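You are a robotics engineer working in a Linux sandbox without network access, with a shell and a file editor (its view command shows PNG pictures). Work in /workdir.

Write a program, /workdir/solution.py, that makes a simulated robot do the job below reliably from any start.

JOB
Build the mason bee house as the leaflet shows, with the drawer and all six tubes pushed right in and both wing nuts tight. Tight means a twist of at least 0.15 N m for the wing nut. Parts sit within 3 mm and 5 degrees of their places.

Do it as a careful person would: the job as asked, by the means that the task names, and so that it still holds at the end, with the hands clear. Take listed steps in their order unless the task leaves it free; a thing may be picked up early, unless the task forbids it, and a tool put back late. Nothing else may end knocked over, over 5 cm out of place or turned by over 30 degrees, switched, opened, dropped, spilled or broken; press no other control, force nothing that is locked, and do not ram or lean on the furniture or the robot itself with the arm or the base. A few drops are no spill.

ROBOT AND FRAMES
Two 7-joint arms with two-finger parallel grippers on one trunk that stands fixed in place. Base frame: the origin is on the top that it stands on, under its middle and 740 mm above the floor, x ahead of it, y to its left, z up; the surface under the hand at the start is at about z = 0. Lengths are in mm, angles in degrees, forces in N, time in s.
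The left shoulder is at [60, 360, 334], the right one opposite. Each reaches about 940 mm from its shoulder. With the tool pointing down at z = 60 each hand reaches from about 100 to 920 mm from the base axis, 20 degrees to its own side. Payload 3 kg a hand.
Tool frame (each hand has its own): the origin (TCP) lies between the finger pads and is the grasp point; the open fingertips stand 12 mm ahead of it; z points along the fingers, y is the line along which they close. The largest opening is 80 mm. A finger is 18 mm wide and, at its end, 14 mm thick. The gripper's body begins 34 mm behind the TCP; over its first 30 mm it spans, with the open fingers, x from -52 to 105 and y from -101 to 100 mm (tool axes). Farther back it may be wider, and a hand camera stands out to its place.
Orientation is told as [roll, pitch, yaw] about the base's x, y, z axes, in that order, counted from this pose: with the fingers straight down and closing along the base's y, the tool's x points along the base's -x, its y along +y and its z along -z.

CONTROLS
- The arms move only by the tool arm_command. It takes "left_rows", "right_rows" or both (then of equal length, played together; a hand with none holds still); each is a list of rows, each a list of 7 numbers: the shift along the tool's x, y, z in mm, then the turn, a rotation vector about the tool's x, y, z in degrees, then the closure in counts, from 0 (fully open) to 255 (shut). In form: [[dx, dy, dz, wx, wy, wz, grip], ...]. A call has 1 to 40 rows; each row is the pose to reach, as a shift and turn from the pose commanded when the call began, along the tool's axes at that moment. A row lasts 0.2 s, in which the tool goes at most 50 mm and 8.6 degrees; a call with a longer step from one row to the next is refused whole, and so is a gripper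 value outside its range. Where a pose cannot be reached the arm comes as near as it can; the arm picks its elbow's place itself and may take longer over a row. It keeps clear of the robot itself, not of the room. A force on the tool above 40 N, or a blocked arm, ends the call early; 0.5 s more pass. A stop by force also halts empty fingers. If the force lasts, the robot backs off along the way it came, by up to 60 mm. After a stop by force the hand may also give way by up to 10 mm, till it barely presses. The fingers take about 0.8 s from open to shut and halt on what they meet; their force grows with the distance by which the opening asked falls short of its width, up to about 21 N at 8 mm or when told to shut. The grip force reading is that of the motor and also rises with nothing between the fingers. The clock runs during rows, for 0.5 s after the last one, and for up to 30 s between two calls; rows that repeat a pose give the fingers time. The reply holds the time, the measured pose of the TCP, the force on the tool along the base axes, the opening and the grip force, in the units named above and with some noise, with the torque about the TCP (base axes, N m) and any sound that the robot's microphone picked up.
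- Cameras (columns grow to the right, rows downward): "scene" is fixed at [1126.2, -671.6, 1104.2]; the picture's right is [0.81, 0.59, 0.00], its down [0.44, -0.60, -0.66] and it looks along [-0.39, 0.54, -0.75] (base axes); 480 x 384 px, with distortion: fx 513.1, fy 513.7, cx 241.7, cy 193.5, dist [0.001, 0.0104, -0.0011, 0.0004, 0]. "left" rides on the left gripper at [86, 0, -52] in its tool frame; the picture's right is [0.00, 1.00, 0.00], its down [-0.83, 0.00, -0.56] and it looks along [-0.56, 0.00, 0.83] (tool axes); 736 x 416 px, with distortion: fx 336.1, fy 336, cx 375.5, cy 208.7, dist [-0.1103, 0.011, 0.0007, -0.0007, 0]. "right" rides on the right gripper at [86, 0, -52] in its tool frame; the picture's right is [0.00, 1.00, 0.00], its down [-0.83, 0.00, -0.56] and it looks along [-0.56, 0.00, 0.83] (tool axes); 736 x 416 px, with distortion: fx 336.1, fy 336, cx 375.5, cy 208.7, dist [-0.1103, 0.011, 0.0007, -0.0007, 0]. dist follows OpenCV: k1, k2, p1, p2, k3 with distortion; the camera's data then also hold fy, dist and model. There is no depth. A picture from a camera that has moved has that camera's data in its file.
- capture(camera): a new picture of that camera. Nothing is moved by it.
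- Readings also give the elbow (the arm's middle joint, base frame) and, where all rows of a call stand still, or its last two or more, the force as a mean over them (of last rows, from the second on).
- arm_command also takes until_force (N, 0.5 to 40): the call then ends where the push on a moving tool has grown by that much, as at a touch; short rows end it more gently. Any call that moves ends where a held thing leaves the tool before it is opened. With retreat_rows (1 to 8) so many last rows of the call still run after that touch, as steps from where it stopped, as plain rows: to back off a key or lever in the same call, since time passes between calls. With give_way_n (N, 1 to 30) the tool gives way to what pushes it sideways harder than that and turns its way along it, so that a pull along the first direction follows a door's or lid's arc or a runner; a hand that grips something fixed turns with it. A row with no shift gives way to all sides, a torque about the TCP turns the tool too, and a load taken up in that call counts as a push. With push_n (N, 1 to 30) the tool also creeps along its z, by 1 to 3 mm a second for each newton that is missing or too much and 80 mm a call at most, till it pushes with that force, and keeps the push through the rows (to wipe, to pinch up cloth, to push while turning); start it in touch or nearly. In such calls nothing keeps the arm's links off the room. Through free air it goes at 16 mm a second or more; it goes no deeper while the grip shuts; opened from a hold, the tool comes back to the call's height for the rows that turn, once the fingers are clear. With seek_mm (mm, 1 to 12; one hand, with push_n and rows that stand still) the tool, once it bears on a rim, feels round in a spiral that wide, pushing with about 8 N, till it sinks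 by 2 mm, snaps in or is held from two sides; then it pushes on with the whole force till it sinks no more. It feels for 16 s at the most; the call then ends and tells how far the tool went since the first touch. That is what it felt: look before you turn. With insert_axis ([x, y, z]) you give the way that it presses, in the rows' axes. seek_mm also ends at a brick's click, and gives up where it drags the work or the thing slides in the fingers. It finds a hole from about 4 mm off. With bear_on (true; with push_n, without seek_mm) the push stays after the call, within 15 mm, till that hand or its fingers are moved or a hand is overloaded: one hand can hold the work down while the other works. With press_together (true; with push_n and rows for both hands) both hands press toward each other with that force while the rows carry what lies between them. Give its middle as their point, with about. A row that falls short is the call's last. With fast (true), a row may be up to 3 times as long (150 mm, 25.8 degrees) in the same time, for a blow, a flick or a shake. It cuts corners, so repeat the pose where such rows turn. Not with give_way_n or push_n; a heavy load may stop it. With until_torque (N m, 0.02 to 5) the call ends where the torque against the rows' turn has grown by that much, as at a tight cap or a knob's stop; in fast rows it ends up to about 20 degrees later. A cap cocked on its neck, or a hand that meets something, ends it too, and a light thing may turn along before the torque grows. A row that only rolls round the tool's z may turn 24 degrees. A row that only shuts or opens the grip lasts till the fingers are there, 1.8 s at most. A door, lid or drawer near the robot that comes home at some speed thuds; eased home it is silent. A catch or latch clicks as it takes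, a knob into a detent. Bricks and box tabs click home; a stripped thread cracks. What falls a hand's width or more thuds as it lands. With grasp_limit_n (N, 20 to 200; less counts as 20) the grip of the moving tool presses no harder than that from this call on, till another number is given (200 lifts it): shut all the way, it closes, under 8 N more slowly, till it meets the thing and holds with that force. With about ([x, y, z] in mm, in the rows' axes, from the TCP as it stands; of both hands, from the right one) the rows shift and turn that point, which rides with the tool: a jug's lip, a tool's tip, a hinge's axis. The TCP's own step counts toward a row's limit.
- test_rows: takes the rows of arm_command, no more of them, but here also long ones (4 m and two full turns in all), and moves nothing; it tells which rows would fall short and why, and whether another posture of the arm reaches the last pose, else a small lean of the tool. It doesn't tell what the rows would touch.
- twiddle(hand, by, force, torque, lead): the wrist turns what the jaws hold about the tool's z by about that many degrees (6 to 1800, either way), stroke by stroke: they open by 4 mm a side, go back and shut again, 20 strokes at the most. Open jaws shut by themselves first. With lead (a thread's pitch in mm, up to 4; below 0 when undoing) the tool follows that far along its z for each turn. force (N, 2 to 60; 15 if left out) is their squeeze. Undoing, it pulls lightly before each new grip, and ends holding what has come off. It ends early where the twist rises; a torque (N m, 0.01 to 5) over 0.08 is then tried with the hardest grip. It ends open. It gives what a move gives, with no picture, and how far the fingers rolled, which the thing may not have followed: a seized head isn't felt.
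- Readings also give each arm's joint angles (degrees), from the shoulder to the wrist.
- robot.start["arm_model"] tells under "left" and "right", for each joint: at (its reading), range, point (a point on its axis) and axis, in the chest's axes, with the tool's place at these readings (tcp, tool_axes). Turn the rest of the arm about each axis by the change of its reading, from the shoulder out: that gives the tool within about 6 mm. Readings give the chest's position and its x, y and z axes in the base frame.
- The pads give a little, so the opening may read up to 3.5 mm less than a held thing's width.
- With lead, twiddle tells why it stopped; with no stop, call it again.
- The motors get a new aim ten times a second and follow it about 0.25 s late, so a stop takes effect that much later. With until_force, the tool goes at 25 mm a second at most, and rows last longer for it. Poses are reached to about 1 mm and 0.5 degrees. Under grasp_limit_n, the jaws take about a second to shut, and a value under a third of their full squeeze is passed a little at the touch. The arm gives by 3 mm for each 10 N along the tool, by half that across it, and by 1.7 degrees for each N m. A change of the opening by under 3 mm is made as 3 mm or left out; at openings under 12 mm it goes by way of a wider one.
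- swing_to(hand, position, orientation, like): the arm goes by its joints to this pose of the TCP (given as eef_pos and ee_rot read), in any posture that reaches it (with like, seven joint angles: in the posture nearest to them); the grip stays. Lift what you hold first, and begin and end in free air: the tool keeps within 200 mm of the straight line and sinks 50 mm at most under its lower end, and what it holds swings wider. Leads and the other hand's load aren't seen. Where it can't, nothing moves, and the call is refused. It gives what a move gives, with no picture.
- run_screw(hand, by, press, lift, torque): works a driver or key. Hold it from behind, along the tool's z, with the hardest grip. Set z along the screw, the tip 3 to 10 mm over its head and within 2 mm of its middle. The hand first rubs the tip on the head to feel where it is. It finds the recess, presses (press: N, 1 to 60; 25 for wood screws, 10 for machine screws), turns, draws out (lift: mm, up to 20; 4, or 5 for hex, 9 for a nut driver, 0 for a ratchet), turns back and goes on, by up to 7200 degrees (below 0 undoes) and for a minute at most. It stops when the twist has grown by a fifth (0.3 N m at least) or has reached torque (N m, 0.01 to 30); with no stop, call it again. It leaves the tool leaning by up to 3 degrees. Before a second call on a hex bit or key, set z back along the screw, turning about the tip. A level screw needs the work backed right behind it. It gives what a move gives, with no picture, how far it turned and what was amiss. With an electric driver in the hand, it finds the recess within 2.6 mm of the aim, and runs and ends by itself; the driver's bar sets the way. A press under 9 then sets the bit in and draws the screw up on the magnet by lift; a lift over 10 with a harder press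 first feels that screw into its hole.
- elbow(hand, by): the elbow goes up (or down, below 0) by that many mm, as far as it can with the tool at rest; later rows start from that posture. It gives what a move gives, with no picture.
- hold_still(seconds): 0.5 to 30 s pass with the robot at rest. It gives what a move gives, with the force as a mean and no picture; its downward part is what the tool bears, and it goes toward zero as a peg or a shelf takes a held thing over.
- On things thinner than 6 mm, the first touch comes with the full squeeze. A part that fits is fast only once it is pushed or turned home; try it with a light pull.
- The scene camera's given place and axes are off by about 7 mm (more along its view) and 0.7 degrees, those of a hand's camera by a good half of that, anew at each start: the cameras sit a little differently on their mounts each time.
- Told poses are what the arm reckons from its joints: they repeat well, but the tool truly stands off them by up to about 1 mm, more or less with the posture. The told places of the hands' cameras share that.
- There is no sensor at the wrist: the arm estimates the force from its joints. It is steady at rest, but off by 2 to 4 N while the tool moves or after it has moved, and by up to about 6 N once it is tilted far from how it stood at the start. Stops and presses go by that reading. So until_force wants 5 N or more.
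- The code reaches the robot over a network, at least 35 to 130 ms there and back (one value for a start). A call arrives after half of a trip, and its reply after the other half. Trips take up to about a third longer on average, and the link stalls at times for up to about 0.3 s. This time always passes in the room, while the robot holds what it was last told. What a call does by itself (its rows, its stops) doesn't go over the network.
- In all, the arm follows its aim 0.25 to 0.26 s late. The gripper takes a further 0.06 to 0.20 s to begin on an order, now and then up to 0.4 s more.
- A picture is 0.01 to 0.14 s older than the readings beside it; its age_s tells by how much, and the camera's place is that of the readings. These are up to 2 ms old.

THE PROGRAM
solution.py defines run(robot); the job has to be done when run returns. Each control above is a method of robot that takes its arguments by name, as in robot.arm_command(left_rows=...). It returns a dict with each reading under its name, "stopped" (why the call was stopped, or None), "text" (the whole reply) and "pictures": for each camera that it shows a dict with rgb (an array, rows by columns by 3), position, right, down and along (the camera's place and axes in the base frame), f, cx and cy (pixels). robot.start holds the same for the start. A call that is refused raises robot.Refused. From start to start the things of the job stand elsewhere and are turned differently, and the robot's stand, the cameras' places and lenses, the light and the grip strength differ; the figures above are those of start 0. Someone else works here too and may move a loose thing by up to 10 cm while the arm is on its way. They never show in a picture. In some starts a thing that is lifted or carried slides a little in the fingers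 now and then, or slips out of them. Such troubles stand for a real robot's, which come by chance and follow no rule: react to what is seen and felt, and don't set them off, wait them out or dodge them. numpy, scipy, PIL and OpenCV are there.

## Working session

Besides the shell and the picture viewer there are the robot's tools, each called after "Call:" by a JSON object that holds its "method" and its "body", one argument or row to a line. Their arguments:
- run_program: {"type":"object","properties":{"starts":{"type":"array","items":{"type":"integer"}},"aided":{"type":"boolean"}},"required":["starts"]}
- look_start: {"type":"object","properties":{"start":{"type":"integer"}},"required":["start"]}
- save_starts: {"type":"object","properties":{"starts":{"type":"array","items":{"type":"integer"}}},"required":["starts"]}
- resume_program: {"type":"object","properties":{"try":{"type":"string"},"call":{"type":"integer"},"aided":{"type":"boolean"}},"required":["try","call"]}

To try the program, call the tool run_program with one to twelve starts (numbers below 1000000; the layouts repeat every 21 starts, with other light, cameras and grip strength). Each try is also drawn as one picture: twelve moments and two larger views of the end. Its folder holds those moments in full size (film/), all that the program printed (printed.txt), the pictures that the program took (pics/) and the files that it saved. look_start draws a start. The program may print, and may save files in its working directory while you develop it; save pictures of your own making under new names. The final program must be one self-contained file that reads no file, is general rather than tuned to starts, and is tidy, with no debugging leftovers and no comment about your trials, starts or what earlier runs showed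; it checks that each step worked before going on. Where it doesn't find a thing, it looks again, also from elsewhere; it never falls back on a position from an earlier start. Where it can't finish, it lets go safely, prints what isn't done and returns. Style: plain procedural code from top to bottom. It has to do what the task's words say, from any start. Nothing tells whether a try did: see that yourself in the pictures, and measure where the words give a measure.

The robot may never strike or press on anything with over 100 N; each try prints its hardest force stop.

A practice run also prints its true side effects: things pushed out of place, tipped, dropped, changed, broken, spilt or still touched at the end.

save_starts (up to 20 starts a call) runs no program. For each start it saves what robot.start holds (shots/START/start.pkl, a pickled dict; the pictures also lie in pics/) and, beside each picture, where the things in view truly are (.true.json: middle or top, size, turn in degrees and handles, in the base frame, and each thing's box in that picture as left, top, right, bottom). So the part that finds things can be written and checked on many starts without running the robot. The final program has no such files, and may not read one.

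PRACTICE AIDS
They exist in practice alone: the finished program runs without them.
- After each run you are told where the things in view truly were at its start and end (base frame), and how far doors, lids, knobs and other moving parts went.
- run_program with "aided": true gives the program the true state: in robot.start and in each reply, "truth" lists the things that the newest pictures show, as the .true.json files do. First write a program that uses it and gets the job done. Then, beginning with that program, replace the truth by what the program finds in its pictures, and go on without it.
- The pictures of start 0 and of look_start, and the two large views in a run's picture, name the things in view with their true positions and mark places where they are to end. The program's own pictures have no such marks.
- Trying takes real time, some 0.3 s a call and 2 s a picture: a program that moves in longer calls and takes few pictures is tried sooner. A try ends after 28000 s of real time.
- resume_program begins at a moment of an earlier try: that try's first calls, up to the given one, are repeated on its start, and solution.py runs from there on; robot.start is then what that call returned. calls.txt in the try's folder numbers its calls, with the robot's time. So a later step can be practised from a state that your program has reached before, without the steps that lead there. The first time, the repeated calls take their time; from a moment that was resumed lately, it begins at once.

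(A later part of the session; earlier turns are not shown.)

View /workdir/runs/043_start138/film.png

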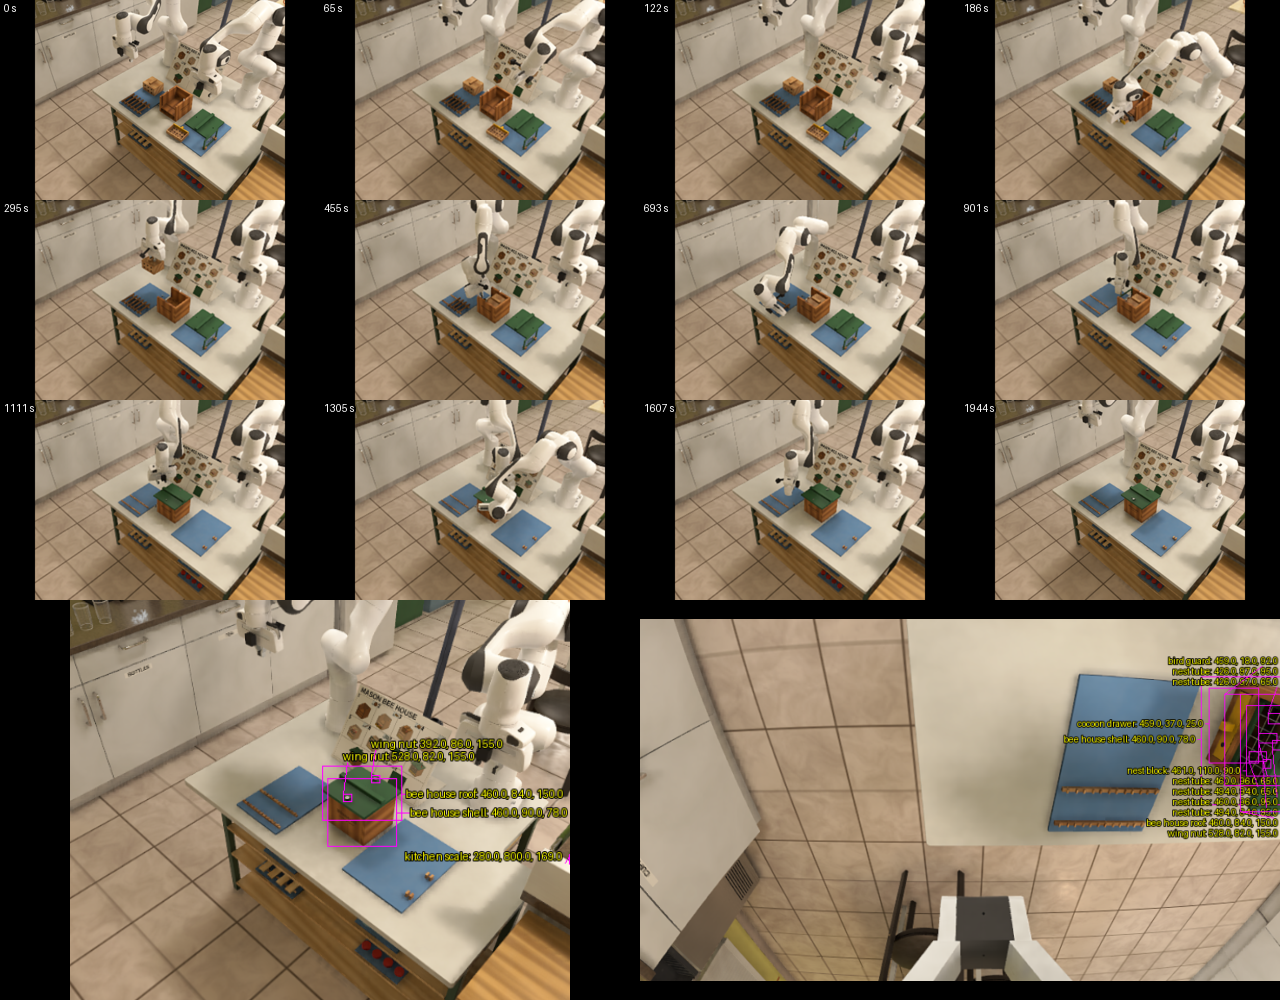

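```bash
cd /workdir && ls && ls dev src && wc -l src/*.py && cat dev/build.sh && cat dev/rep.sh
```

```text
dev
pics
runs
shots
solution.py
src
start0
dev:
base0.py
build.sh
crops.py
dims.pkl
dims.py
dims2.py
ed.py
hooks.py
lib.py
m3.py
m4.py
main.py
mock.py
mocks.sh
o_b.py
o_bulge.py
o_cover.py
o_drops.py
o_home.py
o_lean.py
o_moves.py
o_nut.py
o_nut2.py
o_nut3.py
o_nutcrops.py
o_nutv.py
o_pads.py
o_plan.py
o_plan2.py
o_rails.py
o_roll.py
o_shell.py
o_sp.py
o_spread.py
o_still.py
o_trunk.py
o_tube.py
o_why.py
rep.sh
sheet.py
smoke.py
t1.py
t2.py
t3.py
t4.py
t5.py
t6.py
t7.py
t8.py
t9.py
t_survey.py
truth.py
vis0.py
zoom.py

src:
a_base.py
b_arm.py
c_eye.py
d_find.py
e_plan.py
f_look.py
g_hand.py
h_nuts.py
z_run.py
   239 src/a_base.py
   339 src/b_arm.py
   242 src/c_eye.py
   285 src/d_find.py
   387 src/e_plan.py
   222 src/f_look.py
   278 src/g_hand.py
   226 src/h_nuts.py
    74 src/z_run.py
  2292 total
#!/bin/bash
# usage: build.sh [tail files]
cd /workdir; cat src/[a-z]_*.py "$@" > solution.py; python3 -c "import ast;ast.parse(open('solution.py').read())"
#!/bin/bash
# usage: rep.sh run  -> one-line-per-event summary
for d in /workdir/runs/$1_start*; do echo "== $(basename $d) $(tail -n 1 $d/printed.txt)"; grep -n "Traceback\|Error\|plan_place.*None\|STOP\|False\|DROP\|LOST\|NONE\|put_back" $d/full.txt | grep -v "roll \|put_back(left) -> False c[0-9]*$\|put_back(right) -> False c[0-9]*$" | cut -c1-${2:-110} | head -n ${3:-14}; grep -h "leant\|thud\|crack" $d/moves.txt | sed 's/\[.*g[0-9.]* //' | cut -c1-140 | head -n 4; done
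```

```bash
cd /workdir && cat src/a_base.py src/b_arm.py
```

```text
"""Builds the mason bee house: drawer, nest block, six tubes, bird guard, roof and two wing nuts.

Things are found in the hand cameras' pictures by fitting edge models of them. Lengths are in mm,
angles in degrees, and poses are 4 x 4 matrices in the base frame unless said otherwise.
"""
from itertools import islice

import cv2
import numpy as np
from scipy.spatial.transform import Rotation

HANDS = ("left", "right")
TUBES = tuple(f"tube {i}" for i in range(1, 7))
NUTS = ("nut 1", "nut 2")
PARTS = ("drawer", "block", *TUBES, "guard", "roof", *NUTS)
BOARDS = ("tube board", "roof board")

ROBOT = {}      # the robot, its arm models and its newest readings
GRIP = {}       # hand -> closure last asked for
MOUNT = {}      # hand -> correction of its camera's pose on the gripper
WHITE = {}      # hand -> the tint in which its camera shows the table
PLACE = {}      # thing -> its pose, as last seen
HELD = {}       # hand -> (thing, its pose in the tool frame)
TAKEN = {}      # hand -> its pose when it took its load, and the opening it came with
FITTED = {}     # part that is built in -> its pose in the shell's frame
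SLOTS = []      # the poses of tubes in their rack
HOLDING = set()     # the hands that hold the house still
BLOCKED = []        # hands and poses that they didn't get to during the present step


# ---------------------------------------------------------------- poses

def shift(x, y, z):
    pose = np.eye(4)
    pose[:3, 3] = x, y, z
    return pose


def turn(x, y, z):
    """The turn by a rotation vector."""
    pose = np.eye(4)
    pose[:3, :3] = cv2.Rodrigues(np.radians(np.array([x, y, z], float)))[0]
    return pose


def flat(x, y, z, yaw):
    return shift(x, y, z) @ turn(0, 0, yaw)


def inverse(pose):
    back = np.eye(4)
    back[:3, :3] = pose[:3, :3].T
    back[:3, 3] = -pose[:3, 3] @ pose[:3, :3]
    return back


def apply(pose, points):
    return np.asarray(points, float) @ pose[:3, :3].T + pose[:3, 3]


def turn_of(pose):
    return np.degrees(cv2.Rodrigues(np.ascontiguousarray(pose[:3, :3]))[0].ravel())


def yaw_of(pose):
    return np.degrees(np.arctan2(pose[1, 0], pose[0, 0]))


def lean_of(pose):
    return np.degrees(np.arccos(np.clip(pose[2, 2], -1, 1)))


def wrap(angle):
    return (angle + 180) % 360 - 180


def apart(a, b):
    """Distance and angle between two poses."""
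    step = inverse(a) @ b
    return np.linalg.norm(step[:3, 3]), np.linalg.norm(turn_of(step))


def between(a, b, share):
    step = inverse(a) @ b
    return a @ shift(*step[:3, 3] * share) @ turn(*turn_of(step) * share)


def raised(pose, by):
    return shift(0, 0, by) @ pose


DOWN = turn(0, 180, 0)


def aimed(heading, lean):
    """The tool's turn with its camera on the heading's side and the fingers leaning that way from straight down."""
    return turn(0, 0, heading + 180) @ turn(0, lean, 0) @ DOWN


# ---------------------------------------------------------------- the things' shapes
# Each stands on z = 0 with its front toward -y. A box is (x0, x1, y0, y1, z0, z1), a ring is
# (middle, axis, radius), a rod is (middle, axis, radius, half length, radii of bores), and a plate is (outline, half thickness).

def mirrored(boxes):
    return boxes + [(-b[1], -b[0], *b[2:]) for b in boxes]


def in_boxes(points, boxes):
    return ((points[:, None] > boxes[:, :, 0]) & (points[:, None] < boxes[:, :, 1])).all(2).any(1)


def box_edges(boxes, step):
    """Points on the edges of a body made of boxes, and the edges' directions."""
    points, ways = [np.zeros((0, 3))], [np.zeros((0, 3))]
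    for box in boxes:
        for axis in range(3):
            u, v = (axis + 1) % 3, (axis + 2) % 3
            length = box[axis, 1] - box[axis, 0] - 2
            count = int(length // step)
            for corner in np.ndindex(2, 2):
                edge = np.zeros((count, 3))
                edge[:, axis] = box[axis, 0] + 1 + (np.arange(count) + 0.5) * length / max(count, 1)
                edge[:, u], edge[:, v] = box[u, corner[0]], box[v, corner[1]]
                solid = sum(in_boxes(edge + a * np.eye(3)[u] + b * np.eye(3)[v], boxes).astype(int)
                            for a in (-0.2, 0.2) for b in (-0.2, 0.2))
                points.append(edge[solid % 2 == 1])
                ways.append(np.tile(np.eye(3)[axis], (len(points[-1]), 1)))
    return np.vstack(points), np.vstack(ways)


def ring_edges(middle, axis, radius, count=16):
    angle = np.arange(count) * 2 * np.pi / count
    u, v = np.eye(3)[(axis + 1) % 3], np.eye(3)[(axis + 2) % 3]
    out = np.outer(np.cos(angle), u) + np.outer(np.sin(angle), v)
    return np.array(middle) + radius * out, np.cross(np.eye(3)[axis], out)


def line_edges(corners, step):
    corners = np.array(corners, float)
    points, ways = [], []
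    for a, b in zip(corners, corners[1:]):
        length = np.linalg.norm(b - a)
        count = max(1, int(length // step))
        points.append(a + np.outer((np.arange(count) + 0.5) / count, b - a))
        ways.append(np.tile((b - a) / length, (count, 1)))
    return np.vstack(points), np.vstack(ways)


def skin(boxes, step):
    """Points all over the faces of boxes."""
    points = []
    for box in np.array(boxes, float).reshape(-1, 3, 2):
        grid = np.meshgrid(*[np.linspace(a, b, int(np.ceil((b - a) / step)) + 1) for a, b in box])
        grid = np.stack(grid, -1).reshape(-1, 3)
        points.append(grid[((grid == box[:, 0]) | (grid == box[:, 1])).any(1)])
    return np.vstack(points)


def shape(boxes=(), rings=(), rods=(), lines=(), plates=(), bulk=(), core=(), step=4):
    """Boxes, rings, rods, lines and plates give a thing's edges. Boxes and core hide them; boxes and bulk take up room."""
    boxes = np.array(boxes, float).reshape(-1, 3, 2)
    solid = np.vstack([boxes, np.array(bulk, float).reshape(-1, 3, 2)])
    edges = [box_edges(boxes, step)] + [ring_edges(*r) for r in rings] + [line_edges(c, step) for c in lines]
    low, high = solid[:, :, 0].min(0), solid[:, :, 1].max(0)
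    return {"boxes": boxes, "solid": solid, "core": np.vstack([boxes, np.array(core, float).reshape(-1, 3, 2)]),
            "rods": rods, "plates": [(*line_edges(c, step), half) for c, half in plates],
            "low": low, "high": high, "middle": (low + high) / 2,
            "points": np.vstack([e[0] for e in edges]), "ways": np.vstack([e[1] for e in edges]),
            "skin": skin(solid, 15)}


HOLES = [(x, -50, z) for z in (18, 48) for x in (-34, 0, 34)]
WING = [(6.5, 0, 2.4), (12, 0, 3.8), (16, 0, 11), (16.7, 0, 13.4), (15.4, 0, 16), (12.8, 0, 17), (10.3, 0, 15.6),
        (6.2, 0, 9.5)]
PAD = [((9, 49.15, -5), (9, 49.15, 8)), ((9, 42.5, 9.25), (9, 48, 9.25)),
       ((6, 47.4, -6.5), (-5, 47.4, -6.5)), ((-6.75, 42, -6.5), (-6.75, 46.5, -6.5))]
SHAPES = {
    "pads": shape(lines=[np.multiply(line, (1, side, 1)) for line in PAD for side in (-1, 1)],
                  bulk=[(-9, 9, -49, 49, -7, 9)], step=0.6),
    "shell": shape(
        boxes=[(-75, 75, 70.5, 82.5, 0, 135), (-61.2, 61.2, -82.5, 70.5, 0, 11.5), (-61.2, 61.2, -82.5, 70.5, 40, 47.5),
               (-61.2, 61.2, -38, -32.2, 47.5, 52.5)]
        + mirrored([(67.2, 75, -82.5, 70.5, 0, 135), (61.2, 67.2, -82.5, 70.5, 0, 47.5),
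                    (61.2, 67.2, -82.5, -75.5, 47.5, 135), (61.2, 67.2, -68, 70.5, 47.5, 135)]),
        bulk=mirrored([(65, 71, -9, -3, 135, 156)])),
    "drawer": shape(
        boxes=[(-59.7, 59.7, -30, -23, 0, 25.6), (-59.7, 59.7, 43.2, 48.4, 0, 23.8), (-54.6, 54.6, -23, 43.2, 0, 4),
               (-7, 7, -48.5, -30, 6.5, 19.5)] + mirrored([(54.6, 59.7, -23, 43.2, 0, 23.8)]), step=3),
    "block": shape(boxes=[(-59.8, 59.8, -50, 50, 0, 66), (-8.9, 8.9, -34.3, 34.3, 66, 83.2)],
                   rings=[(hole, 1, 6.85) for hole in HOLES], step=3),
    "tube": shape(rods=[((0, 0, 0), 1, 6.5, 60, ())], bulk=[(-6.5, 6.5, -60, 60, -6.5, 6.5)]),
    "guard": shape(boxes=[(-66, 66, -3, 3, 0, 9), (-66, 66, -3, 3, 78, 87)] + mirrored([(57, 66, -3, 3, 9, 78)]), step=3),
    "roof": shape(boxes=[(-90, 90, -95, 95, 0, 10), (-10, 10, -95, 95, 10, 25.5)],
                  rings=[((x, 0, 10), 2, 4) for x in (-68, 68)]),
    "nut": shape(rods=[((0, 0, 4.6), 2, 6.8, 4.6, (3.2,))],
                 plates=[(WING, 1.7), ([(-x, y, z) for x, y, z in WING[::-1]], 1.7)],
                 bulk=[(-7, 7, -7, 7, 0, 9.2), (-16.7, 16.7, -2, 2, 3, 17)], step=1.2,
                 core=[(-a, a, -b, b, 0, 9.2) for a, b in ((6.3, 2.5), (4.8, 4.8), (2.5, 6.3))]
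                 + mirrored([(x, x + 5, -1.7, 1.7, z, z + 5.5) for x, z in ((7, 4), (8.7, 7.5), (10.6, 10.4))])),
    "stud": shape(rods=[((0, 0, 5), 2, 3, 5, ())], bulk=[(-3, 3, -3, 3, 0, 10)], step=1),
    "stand": shape(bulk=mirrored([(33, 57, -11, 11, 0, 18)])),
    "rack": shape(bulk=[(-96, 96, -128, -124, 8, 22), (-96, 96, -52, -48, 8, 22)]),
    "tube board": shape(boxes=[(-105, 105, -155, 155, 0, 7.5)], step=6),
    "roof board": shape(boxes=[(-120, 120, -160, 160, 0, 7.5)], step=6),
    "leaflet": shape(lines=[[(-200, 0, z), (200, 0, z)] for z in (0, 99, 190)]
                     + [[(68, 0, 14), (132, 0, 14), (132, 0, 85), (68, 0, 85), (68, 0, 14)]],
                     bulk=[(-212, 212, 0, 60, 0, 302)], step=6),
}


def kind_of(name):
    return name.rstrip("0123456789 ")


def shape_of(name):
    return SHAPES[kind_of(name)]


def middle_of(name):
    return apply(PLACE[name], shape_of(name)["middle"])


def levelled(name):
    """A thing's pose, made level on the table or a board, with its middle left in place."""
    x, y, _ = shape_of(name)["middle"]
    return flat(*middle_of(name)[:2], 8 * (PLACE[name][2, 3] > 4), yaw_of(PLACE[name])) @ shift(-x, -y, 0)


def finger_boxes(gap):
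    """The two fingers in the tool frame, as steps from the tips to the gripper's body."""
    steps = [(9, 0, 13.5, -6, 12), (10, 0, 19, -13, -6), (10, 5, 24, -20, -13), (11, 6, 28, -34, -20)]
    boxes = [(-w, w, gap / 2 + a, gap / 2 + b, z0, z1) for w, a, b, z0, z1 in steps]
    return np.array(boxes + [(b[0], b[1], -b[3], -b[2], b[4], b[5]) for b in boxes], float).reshape(-1, 3, 2)


HAND_SKIN = np.vstack([
    skin([(-19, 19, -102, 102, -108, -34), (-55, -19, -18, 18, -84, -44), (-25, 25, -98, 98, -152, -112)], 11),
    apply(shift(92, 0, -65) @ turn(0, -34, 0), skin([(-14, 14, -15, 15, -13, 13)], 10)),
    line_edges([(25, 0, -88), (80, 0, -68)], 8)[0]])


# ---------------------------------------------------------------- reach and clearance

def tool_of(hand):
    now = ROBOT["now"]
    pose = shift(*now[hand + "_eef_pos"])
    pose[:3, :3] = Rotation.from_euler("xyz", now[hand + "_ee_rot"], degrees=True).as_matrix()
    return pose @ DOWN


def joints_of(hand):
    return np.array(ROBOT["now"][hand + "_joint angles"])


def gap_of(hand):
    return ROBOT["now"][hand + "_finger_gap"]


def read_arm(start, hand):
    model = start["arm_model"][hand]
    chest = shift(*start["chest position"])
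    chest[:3, :3] = np.array(start["chest axes"]).T
    tool = shift(*model["tcp"])
    tool[:3, :3] = Rotation.from_matrix(np.array(model["tool_axes"]).T).as_matrix()
    axes = np.array(model["axis"]) @ chest[:3, :3].T
    return {"at": np.array(model["at"]), "range": np.array(model["range"]), "tool": chest @ tool,
            "points": apply(chest, model["point"]), "axes": axes / np.linalg.norm(axes, axis=1)[:, None]}


def forward(hand, joints):
    """The tool's pose, and a point and the axis of each joint."""
    arm = ROBOT[hand]
    spin, move = np.eye(3), np.zeros(3)
    points, axes = np.zeros((7, 3)), np.zeros((7, 3))
    for i, angle in enumerate(np.radians(joints - arm["at"])):
        points[i], axes[i] = spin @ arm["points"][i] + move, spin @ arm["axes"][i]
        spin = spin @ cv2.Rodrigues(arm["axes"][i] * angle)[0]
        move = points[i] - spin @ arm["points"][i]
    pose = shift(*move)
    pose[:3, :3] = spin
    return pose @ arm["tool"], points, axes


def first_guess(hand, pose):
    """The start's posture, with the shoulder and the last joint turned toward the pose."""
    arm = ROBOT[hand]
    joints = arm["at"].copy()
    have, want = arm["tool"][:3, 3] - arm["points"][0], apply(pose, (0, 0, -200)) - arm["points"][0]
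    joints[0] += arm["axes"][0][2] * wrap(np.degrees(np.arctan2(want[1], want[0]) - np.arctan2(have[1], have[0])))
    tool, _, axes = forward(hand, joints)
    step = inverse(tool) @ pose
    twist = np.degrees(np.arctan2(step[1, 0] - step[0, 1], step[0, 0] + step[1, 1]))
    joints[6] += twist * np.sign(axes[6] @ tool[:3, 2])
    return joints


def solve(hand, pose, seed=None, spare=5):
    """Joint angles that reach the pose and keep off their limits, or None. With a seed, those next to it."""
    limits = ROBOT[hand]["range"] + [spare, -spare]
    limits[3] = 30 + 2 * spare, limits[3, 1] + 0.7 * spare
    joints = first_guess(hand, pose) if seed is None else seed.copy()
    for round_ in range(40):
        if seed is None:
            joints[6] = limits[6].mean() + wrap(joints[6] - limits[6].mean())
        tool, points, axes = forward(hand, joints)
        error = np.r_[(pose[:3, 3] - tool[:3, 3]) / 300, np.radians(turn_of(pose @ inverse(tool)))]
        size = np.linalg.norm(error)
        if size < 0.001 and (seed is not None or round_ > 5):
            return joints if ((joints >= limits[:, 0]) & (joints <= limits[:, 1])).all() else None
        if round_ > 16 and size > 0.04:
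            break
        slope = np.vstack([np.cross(axes, tool[:3, 3] - points).T / 300, axes.T])
        undo = slope.T @ np.linalg.inv(slope @ slope.T + 0.001 * np.eye(6))
        step = undo @ error * min(1, 0.5 / max(size, 1e-9))
        if seed is None and round_ < 8:
            wish = np.radians(np.clip(joints, limits[:, 0] + 20, limits[:, 1] - 20) - joints)
            wish[2] -= np.radians(joints[2])
            step += 0.7 * (wish - undo @ (slope @ wish))
        joints = joints + np.degrees(step) * min(1, 0.6 / max(np.abs(step).max(), 1e-9))
    return None


def arm_balls(hand, joints):
    """Balls that cover the wrist and the forearm with the bulge on its one side, and their radii."""
    tool, points, axes = forward(hand, joints)
    head = apply(tool, [(0, 0, -140), (0, 0, -190), (0, 0, -235)])
    link = [(head[2] + points[4]) / 2] + [points[4] + (points[3] - points[4]) * s for s in np.linspace(0, 1, 7)]
    bulge = [link[1] + 75 * axes[5], link[2] + 60 * axes[5]]
    return np.vstack([head, link, bulge]), np.array([50, 52, 55, 62] + [78] * 7 + [53] * 2, float)


def body_balls(hand, joints):
    """Balls that cover a whole arm with its hand, and their radii."""
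    tool, points, _ = forward(hand, joints)
    balls, radii = arm_balls(hand, joints)
    palm = apply(tool, [(0, -70, -70), (0, 0, -70), (0, 70, -70), (90, 0, -65), (0, 0, -10)])
    upper = [points[0] + (points[2] - points[0]) * s for s in (0, 0.5, 1)]
    post = [points[0] - (0, 0, down) for down in (100, 200, 300)]
    return np.vstack([balls, palm, upper, post]), np.r_[radii, 55, 58, 55, 28, 45, 105, 85, 85, 80, 75, 85]


def distances(points, skip=()):
    """How far each point is from the nearest thing that stands about, up to 120 mm."""
    nearest = np.full(len(points), 120.0)
    for name, pose in PLACE.items():
        if name in skip:
            continue
        model = shape_of(name)
        local = apply(inverse(pose), points)
        close = (np.maximum(model["low"] - local, local - model["high"]).max(1) < nearest).nonzero()[0]
        if len(close):
            out = np.maximum(model["solid"][:, :, 0] - local[close, None], local[close, None] - model["solid"][:, :, 1])
            nearest[close] = np.minimum(nearest[close], np.linalg.norm(np.maximum(out, 0), axis=2).min(1))
    return nearest


def hand_room(pose, gap, touch=()):
    """The room round the gripper. The fingers need a third as much, and none from the things named in touch."""
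    body, fingers = apply(pose, HAND_SKIN), apply(pose, skin(finger_boxes(gap), 10))
    return min(distances(body).min(), body[:, 2].min(), 3 * distances(fingers, touch).min(), 3 * fingers[:, 2].min())


def arm_room(hand, joints, other_joints):
    """The room between this arm and the things, the table, the trunk and the other arm."""
    balls, radii = arm_balls(hand, joints)
    mine, my_radii = body_balls(hand, joints)
    others, their_radii = body_balls(other(hand), other_joints)
    spans = np.linalg.norm(mine[:, None] - others, axis=2) - my_radii[:, None] - their_radii
    trunk = np.linalg.norm(mine[:, :2], axis=1) - my_radii - 55
    return min((np.minimum(distances(balls), balls[:, 2]) - radii).min(), spans.min(), trunk.min())


def load_room(name, pose, touch=()):
    return distances(apply(pose, shape_of(name)["skin"]), (name, *touch)).min()


def other(hand):
    return HANDS[1 - HANDS.index(hand)]


def busy(hand):
    return hand in HELD or hand in HOLDING


def passable(hand, poses, gap, touch=(), spare=5, room=3, other_joints=None):
    """Whether the arm can pass through some poses, with so many degrees to spare in its joints."""
    if other_joints is None:
        other_joints = joints_of(other(hand)) if busy(other(hand)) else ROBOT[other(hand)]["parked"]
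    if any(who == hand and np.less(apart(pose, missed), (30, 8)).all() for who, missed in BLOCKED for pose in poses):
        return False
    if any(hand_room(pose, gap, touch) < room for pose in poses[::-1]):
        return False
    joints = None
    for pose in poses:
        joints = solve(hand, pose, joints, spare)
        if joints is None or arm_room(hand, joints, other_joints) < spare:
            return False
    return True


# ---------------------------------------------------------------- moving

def order(control, **arguments):
    """Calls a control, keeps its readings, and tells whether it ran to its end. A refusal gives None."""
    try:
        ROBOT["now"] = getattr(ROBOT["robot"], control)(**arguments)
    except ROBOT["robot"].Refused:
        return None
    return not ROBOT["now"]["stopped"]


def play(hand, poses, **options):
    base = tool_of(hand)
    count = 40 if max(apart(base, pose)[1] for pose in poses) < 150 else 18
    for first in range(0, len(poses), count):
        steps = [inverse(base) @ pose for pose in poses[first:first + count]]
        rows = [[*map(float, np.r_[step[:3, 3], turn_of(step)]), GRIP[hand]] for step in steps]
        if not order("arm_command", **{hand + "_rows": rows}, **options):
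            return False
        base = base @ steps[-1]
    return True


def eased(count):
    """Shares of a way that begin and end at half speed."""
    steps = np.minimum(np.minimum(np.arange(count) + 1, count - np.arange(count)), 2)
    return np.cumsum(steps) / steps.sum()


def glide(hand, goal, step=30, **options):
    """Goes straight to a pose, by so many mm a row at most."""
    start = tool_of(hand)
    length, angle = apart(start, goal)
    rows = max(length / step, angle / 7, 0.1)
    return play(hand, [between(start, goal, s) for s in eased(int(np.ceil(rows)) + (rows > 0.5))], **options)


def settle(hand, goal, step=10):
    """Goes to a pose in free air and takes out what is left of the arm's lag."""
    for _ in range(3):
        length, angle = apart(tool_of(hand), goal)
        if length < 0.2 and angle < 0.15:
            break
        if not glide(hand, goal, step):
            return False
        order("hold_still", seconds=0.5)
    return True


def open_to(hand, gap):
    GRIP[hand] = int(round(255 * (1 - gap / 80)))
    order("arm_command", **{hand + "_rows": [[0, 0, 0, 0, 0, 0, GRIP[hand]]]})


def way_room(hand, joints):
    """The least room that the hand, the arm and what is carried have in a posture."""
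    tool = forward(hand, joints)[0]
    room = min(hand_room(tool, gap_of(hand)), arm_room(hand, joints, joints_of(other(hand))) + 15)
    if hand in HELD:
        name, grasp = HELD[hand]
        points = apply(tool @ grasp, shape_of(name)["skin"])
        room = min(room, distances(points).min(), points[:, 2].min())
    return room


def follow(hand, start, goal, joints):
    """The joint angles along a straight way, or None if the arm can't follow it."""
    length, angle = apart(start, goal)
    stops = []
    for share in np.linspace(0, 1, int(max(length / 15, angle / 7)) + 2):
        joints = solve(hand, between(start, goal, share), joints, spare=1)
        if joints is None:
            return None
        stops.append(joints)
    return stops


def swing(hand, pose, joints):
    angles = Rotation.from_matrix((pose @ inverse(DOWN))[:3, :3]).as_euler("xyz", degrees=True)
    done = order("swing_to", hand=hand, position=pose[:3, 3].tolist(), orientation=angles.tolist(), like=joints.tolist())
    if done is not None:
        return done
    start = joints_of(hand)
    count = int(np.abs(joints - start).sum() / 6) + 3
    return play(hand, [forward(hand, start + (joints - start) * s)[0] for s in eased(count)]) and glide(hand, pose)


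def rise(hand, pose, joints, height, need):
    """The pose and the joint angles that the hand gets to by going straight up, to a height at the most."""
    while pose[2, 3] < height - 5:
        above = raised(pose, min(25, height - pose[2, 3]))
        higher = solve(hand, above, joints, spare=1)
        if higher is None or way_room(hand, higher) < need:
            break
        pose, joints = above, higher
    return pose, joints


def roomy(hand, stops, least, gain):
    """Whether the arm has room in a row of postures. Next to its ends less will do."""
    ramp = np.arange(len(stops)) * gain - 4
    needs = np.minimum(np.minimum(way_room(hand, stops[0]) + ramp, way_room(hand, stops[-1]) + ramp[::-1]), 25)
    return all(way_room(hand, stops[i]) >= max(needs[i], least) for i in np.argsort(np.arange(len(stops)) % 4))


def escape(hand, pose, joints):
    """A pose next to a cramped one that has more room and a straight way to it, and its joint angles."""
    best, now = (pose, joints), way_room(hand, joints)
    ways = [-pose[:3, 2]] + [apply(turn(0, 0, angle), (1, 0, up)) for angle in range(0, 360, 45) for up in (0, 1)]
    for way in ways if now < 25 else ():
        goal = shift(*50 * way / np.linalg.norm(way)) @ pose
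        stops = follow(hand, pose, goal, joints)
        if stops and min(way_room(hand, stop) for stop in stops) > now - 2 and way_room(hand, stops[-1]) > way_room(hand, best[1]):
            best = goal, stops[-1]
    return best


def route(hand, start, now, goal, joints, asides):
    """A clear way between two poses with their joint angles, or None: straight if it can be, else up, round and down.

    Each leg is a pose, with the joint angles to swing to or None for a straight leg.
    """
    need = min(20, way_room(hand, now) - 2, way_room(hand, joints) - 2)
    stops = follow(hand, start, goal, now)
    if stops and (len(stops) < 8 or np.abs(stops[-1] - joints).max() < 12) and roomy(hand, stops, need, 1.5):
        return [(goal, None)]
    ends = [(*rise(hand, start, now, height, need), *rise(hand, goal, joints, height, need))
            for height in (0, 130, 180, 230, 280, 340, 400)]
    limits = ROBOT[hand]["range"] + [4, -4]
    for aside in asides:
        for arch in (0, 12, 25, 40):
            detour = np.array([aside, -arch, 0, -arch / 2, 0, 1.5 * arch, 0])
            for first, a, last, b in ends:
                vias = [np.clip(via + detour, *limits.T) for via in (a, b) if detour.any()]
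                legs = sorted(zip([a] + vias, vias + [b]), key=lambda leg: np.abs(leg[0] - leg[1]).max())
                if (min(way_room(hand, a), way_room(hand, b)) >= (10 if vias else 25)
                        and all(roomy(hand, np.linspace(p, q, int(np.abs(q - p).max() / 4) + 3), 8, 0.7) for p, q in legs)):
                    return ([(first, None)] * (first is not start) + [(forward(hand, via)[0], via) for via in vias]
                            + [(last, b)] + [(goal, None)] * (last is not goal))
    return None


def way_to(hand, goal):
    """The legs of a clear way to a pose, if need be out of a cramped spot and into one. None if there is no way."""
    joints = solve(hand, goal, spare=2)
    if joints is None or arm_room(hand, joints, joints_of(other(hand))) < -4:
        return None
    legs = route(hand, tool_of(hand), joints_of(hand), goal, joints, (0,))
    if legs is None:
        first, last = escape(hand, tool_of(hand), joints_of(hand)), escape(hand, goal, joints)
        legs = route(hand, *first, *last, (0, -20, 20, -40))
        legs = legs and [(first[0], None), *legs] + [(goal, None)] * (last[0] is not goal)
    return legs


def travel(hand, goal, alone=True):
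    """Takes the hand to a pose by a clear way, and tells whether it got there. If it works alone, the other makes way."""
    if alone and not busy(other(hand)):
        park(other(hand))
    legs = way_to(hand, goal)
    if legs and not all(glide(hand, pose) if joints is None else swing(hand, pose, joints) for pose, joints in legs):
        return False
    return arrived(hand, goal)


def arrived(hand, goal, slack=6):
    """Whether the hand is at a pose. If not, the pose is shunned for the rest of the step."""
    there = all(np.less(apart(tool_of(hand), goal), (slack, 4)))
    if not there:
        BLOCKED.append((hand, goal))
    return there


PARKED = {"left": shift(400, 450, 420) @ DOWN, "right": shift(400, -450, 420) @ DOWN}


def park(hand):
    return apart(tool_of(hand), PARKED[hand])[0] < 10 or travel(hand, PARKED[hand], alone=False)
```

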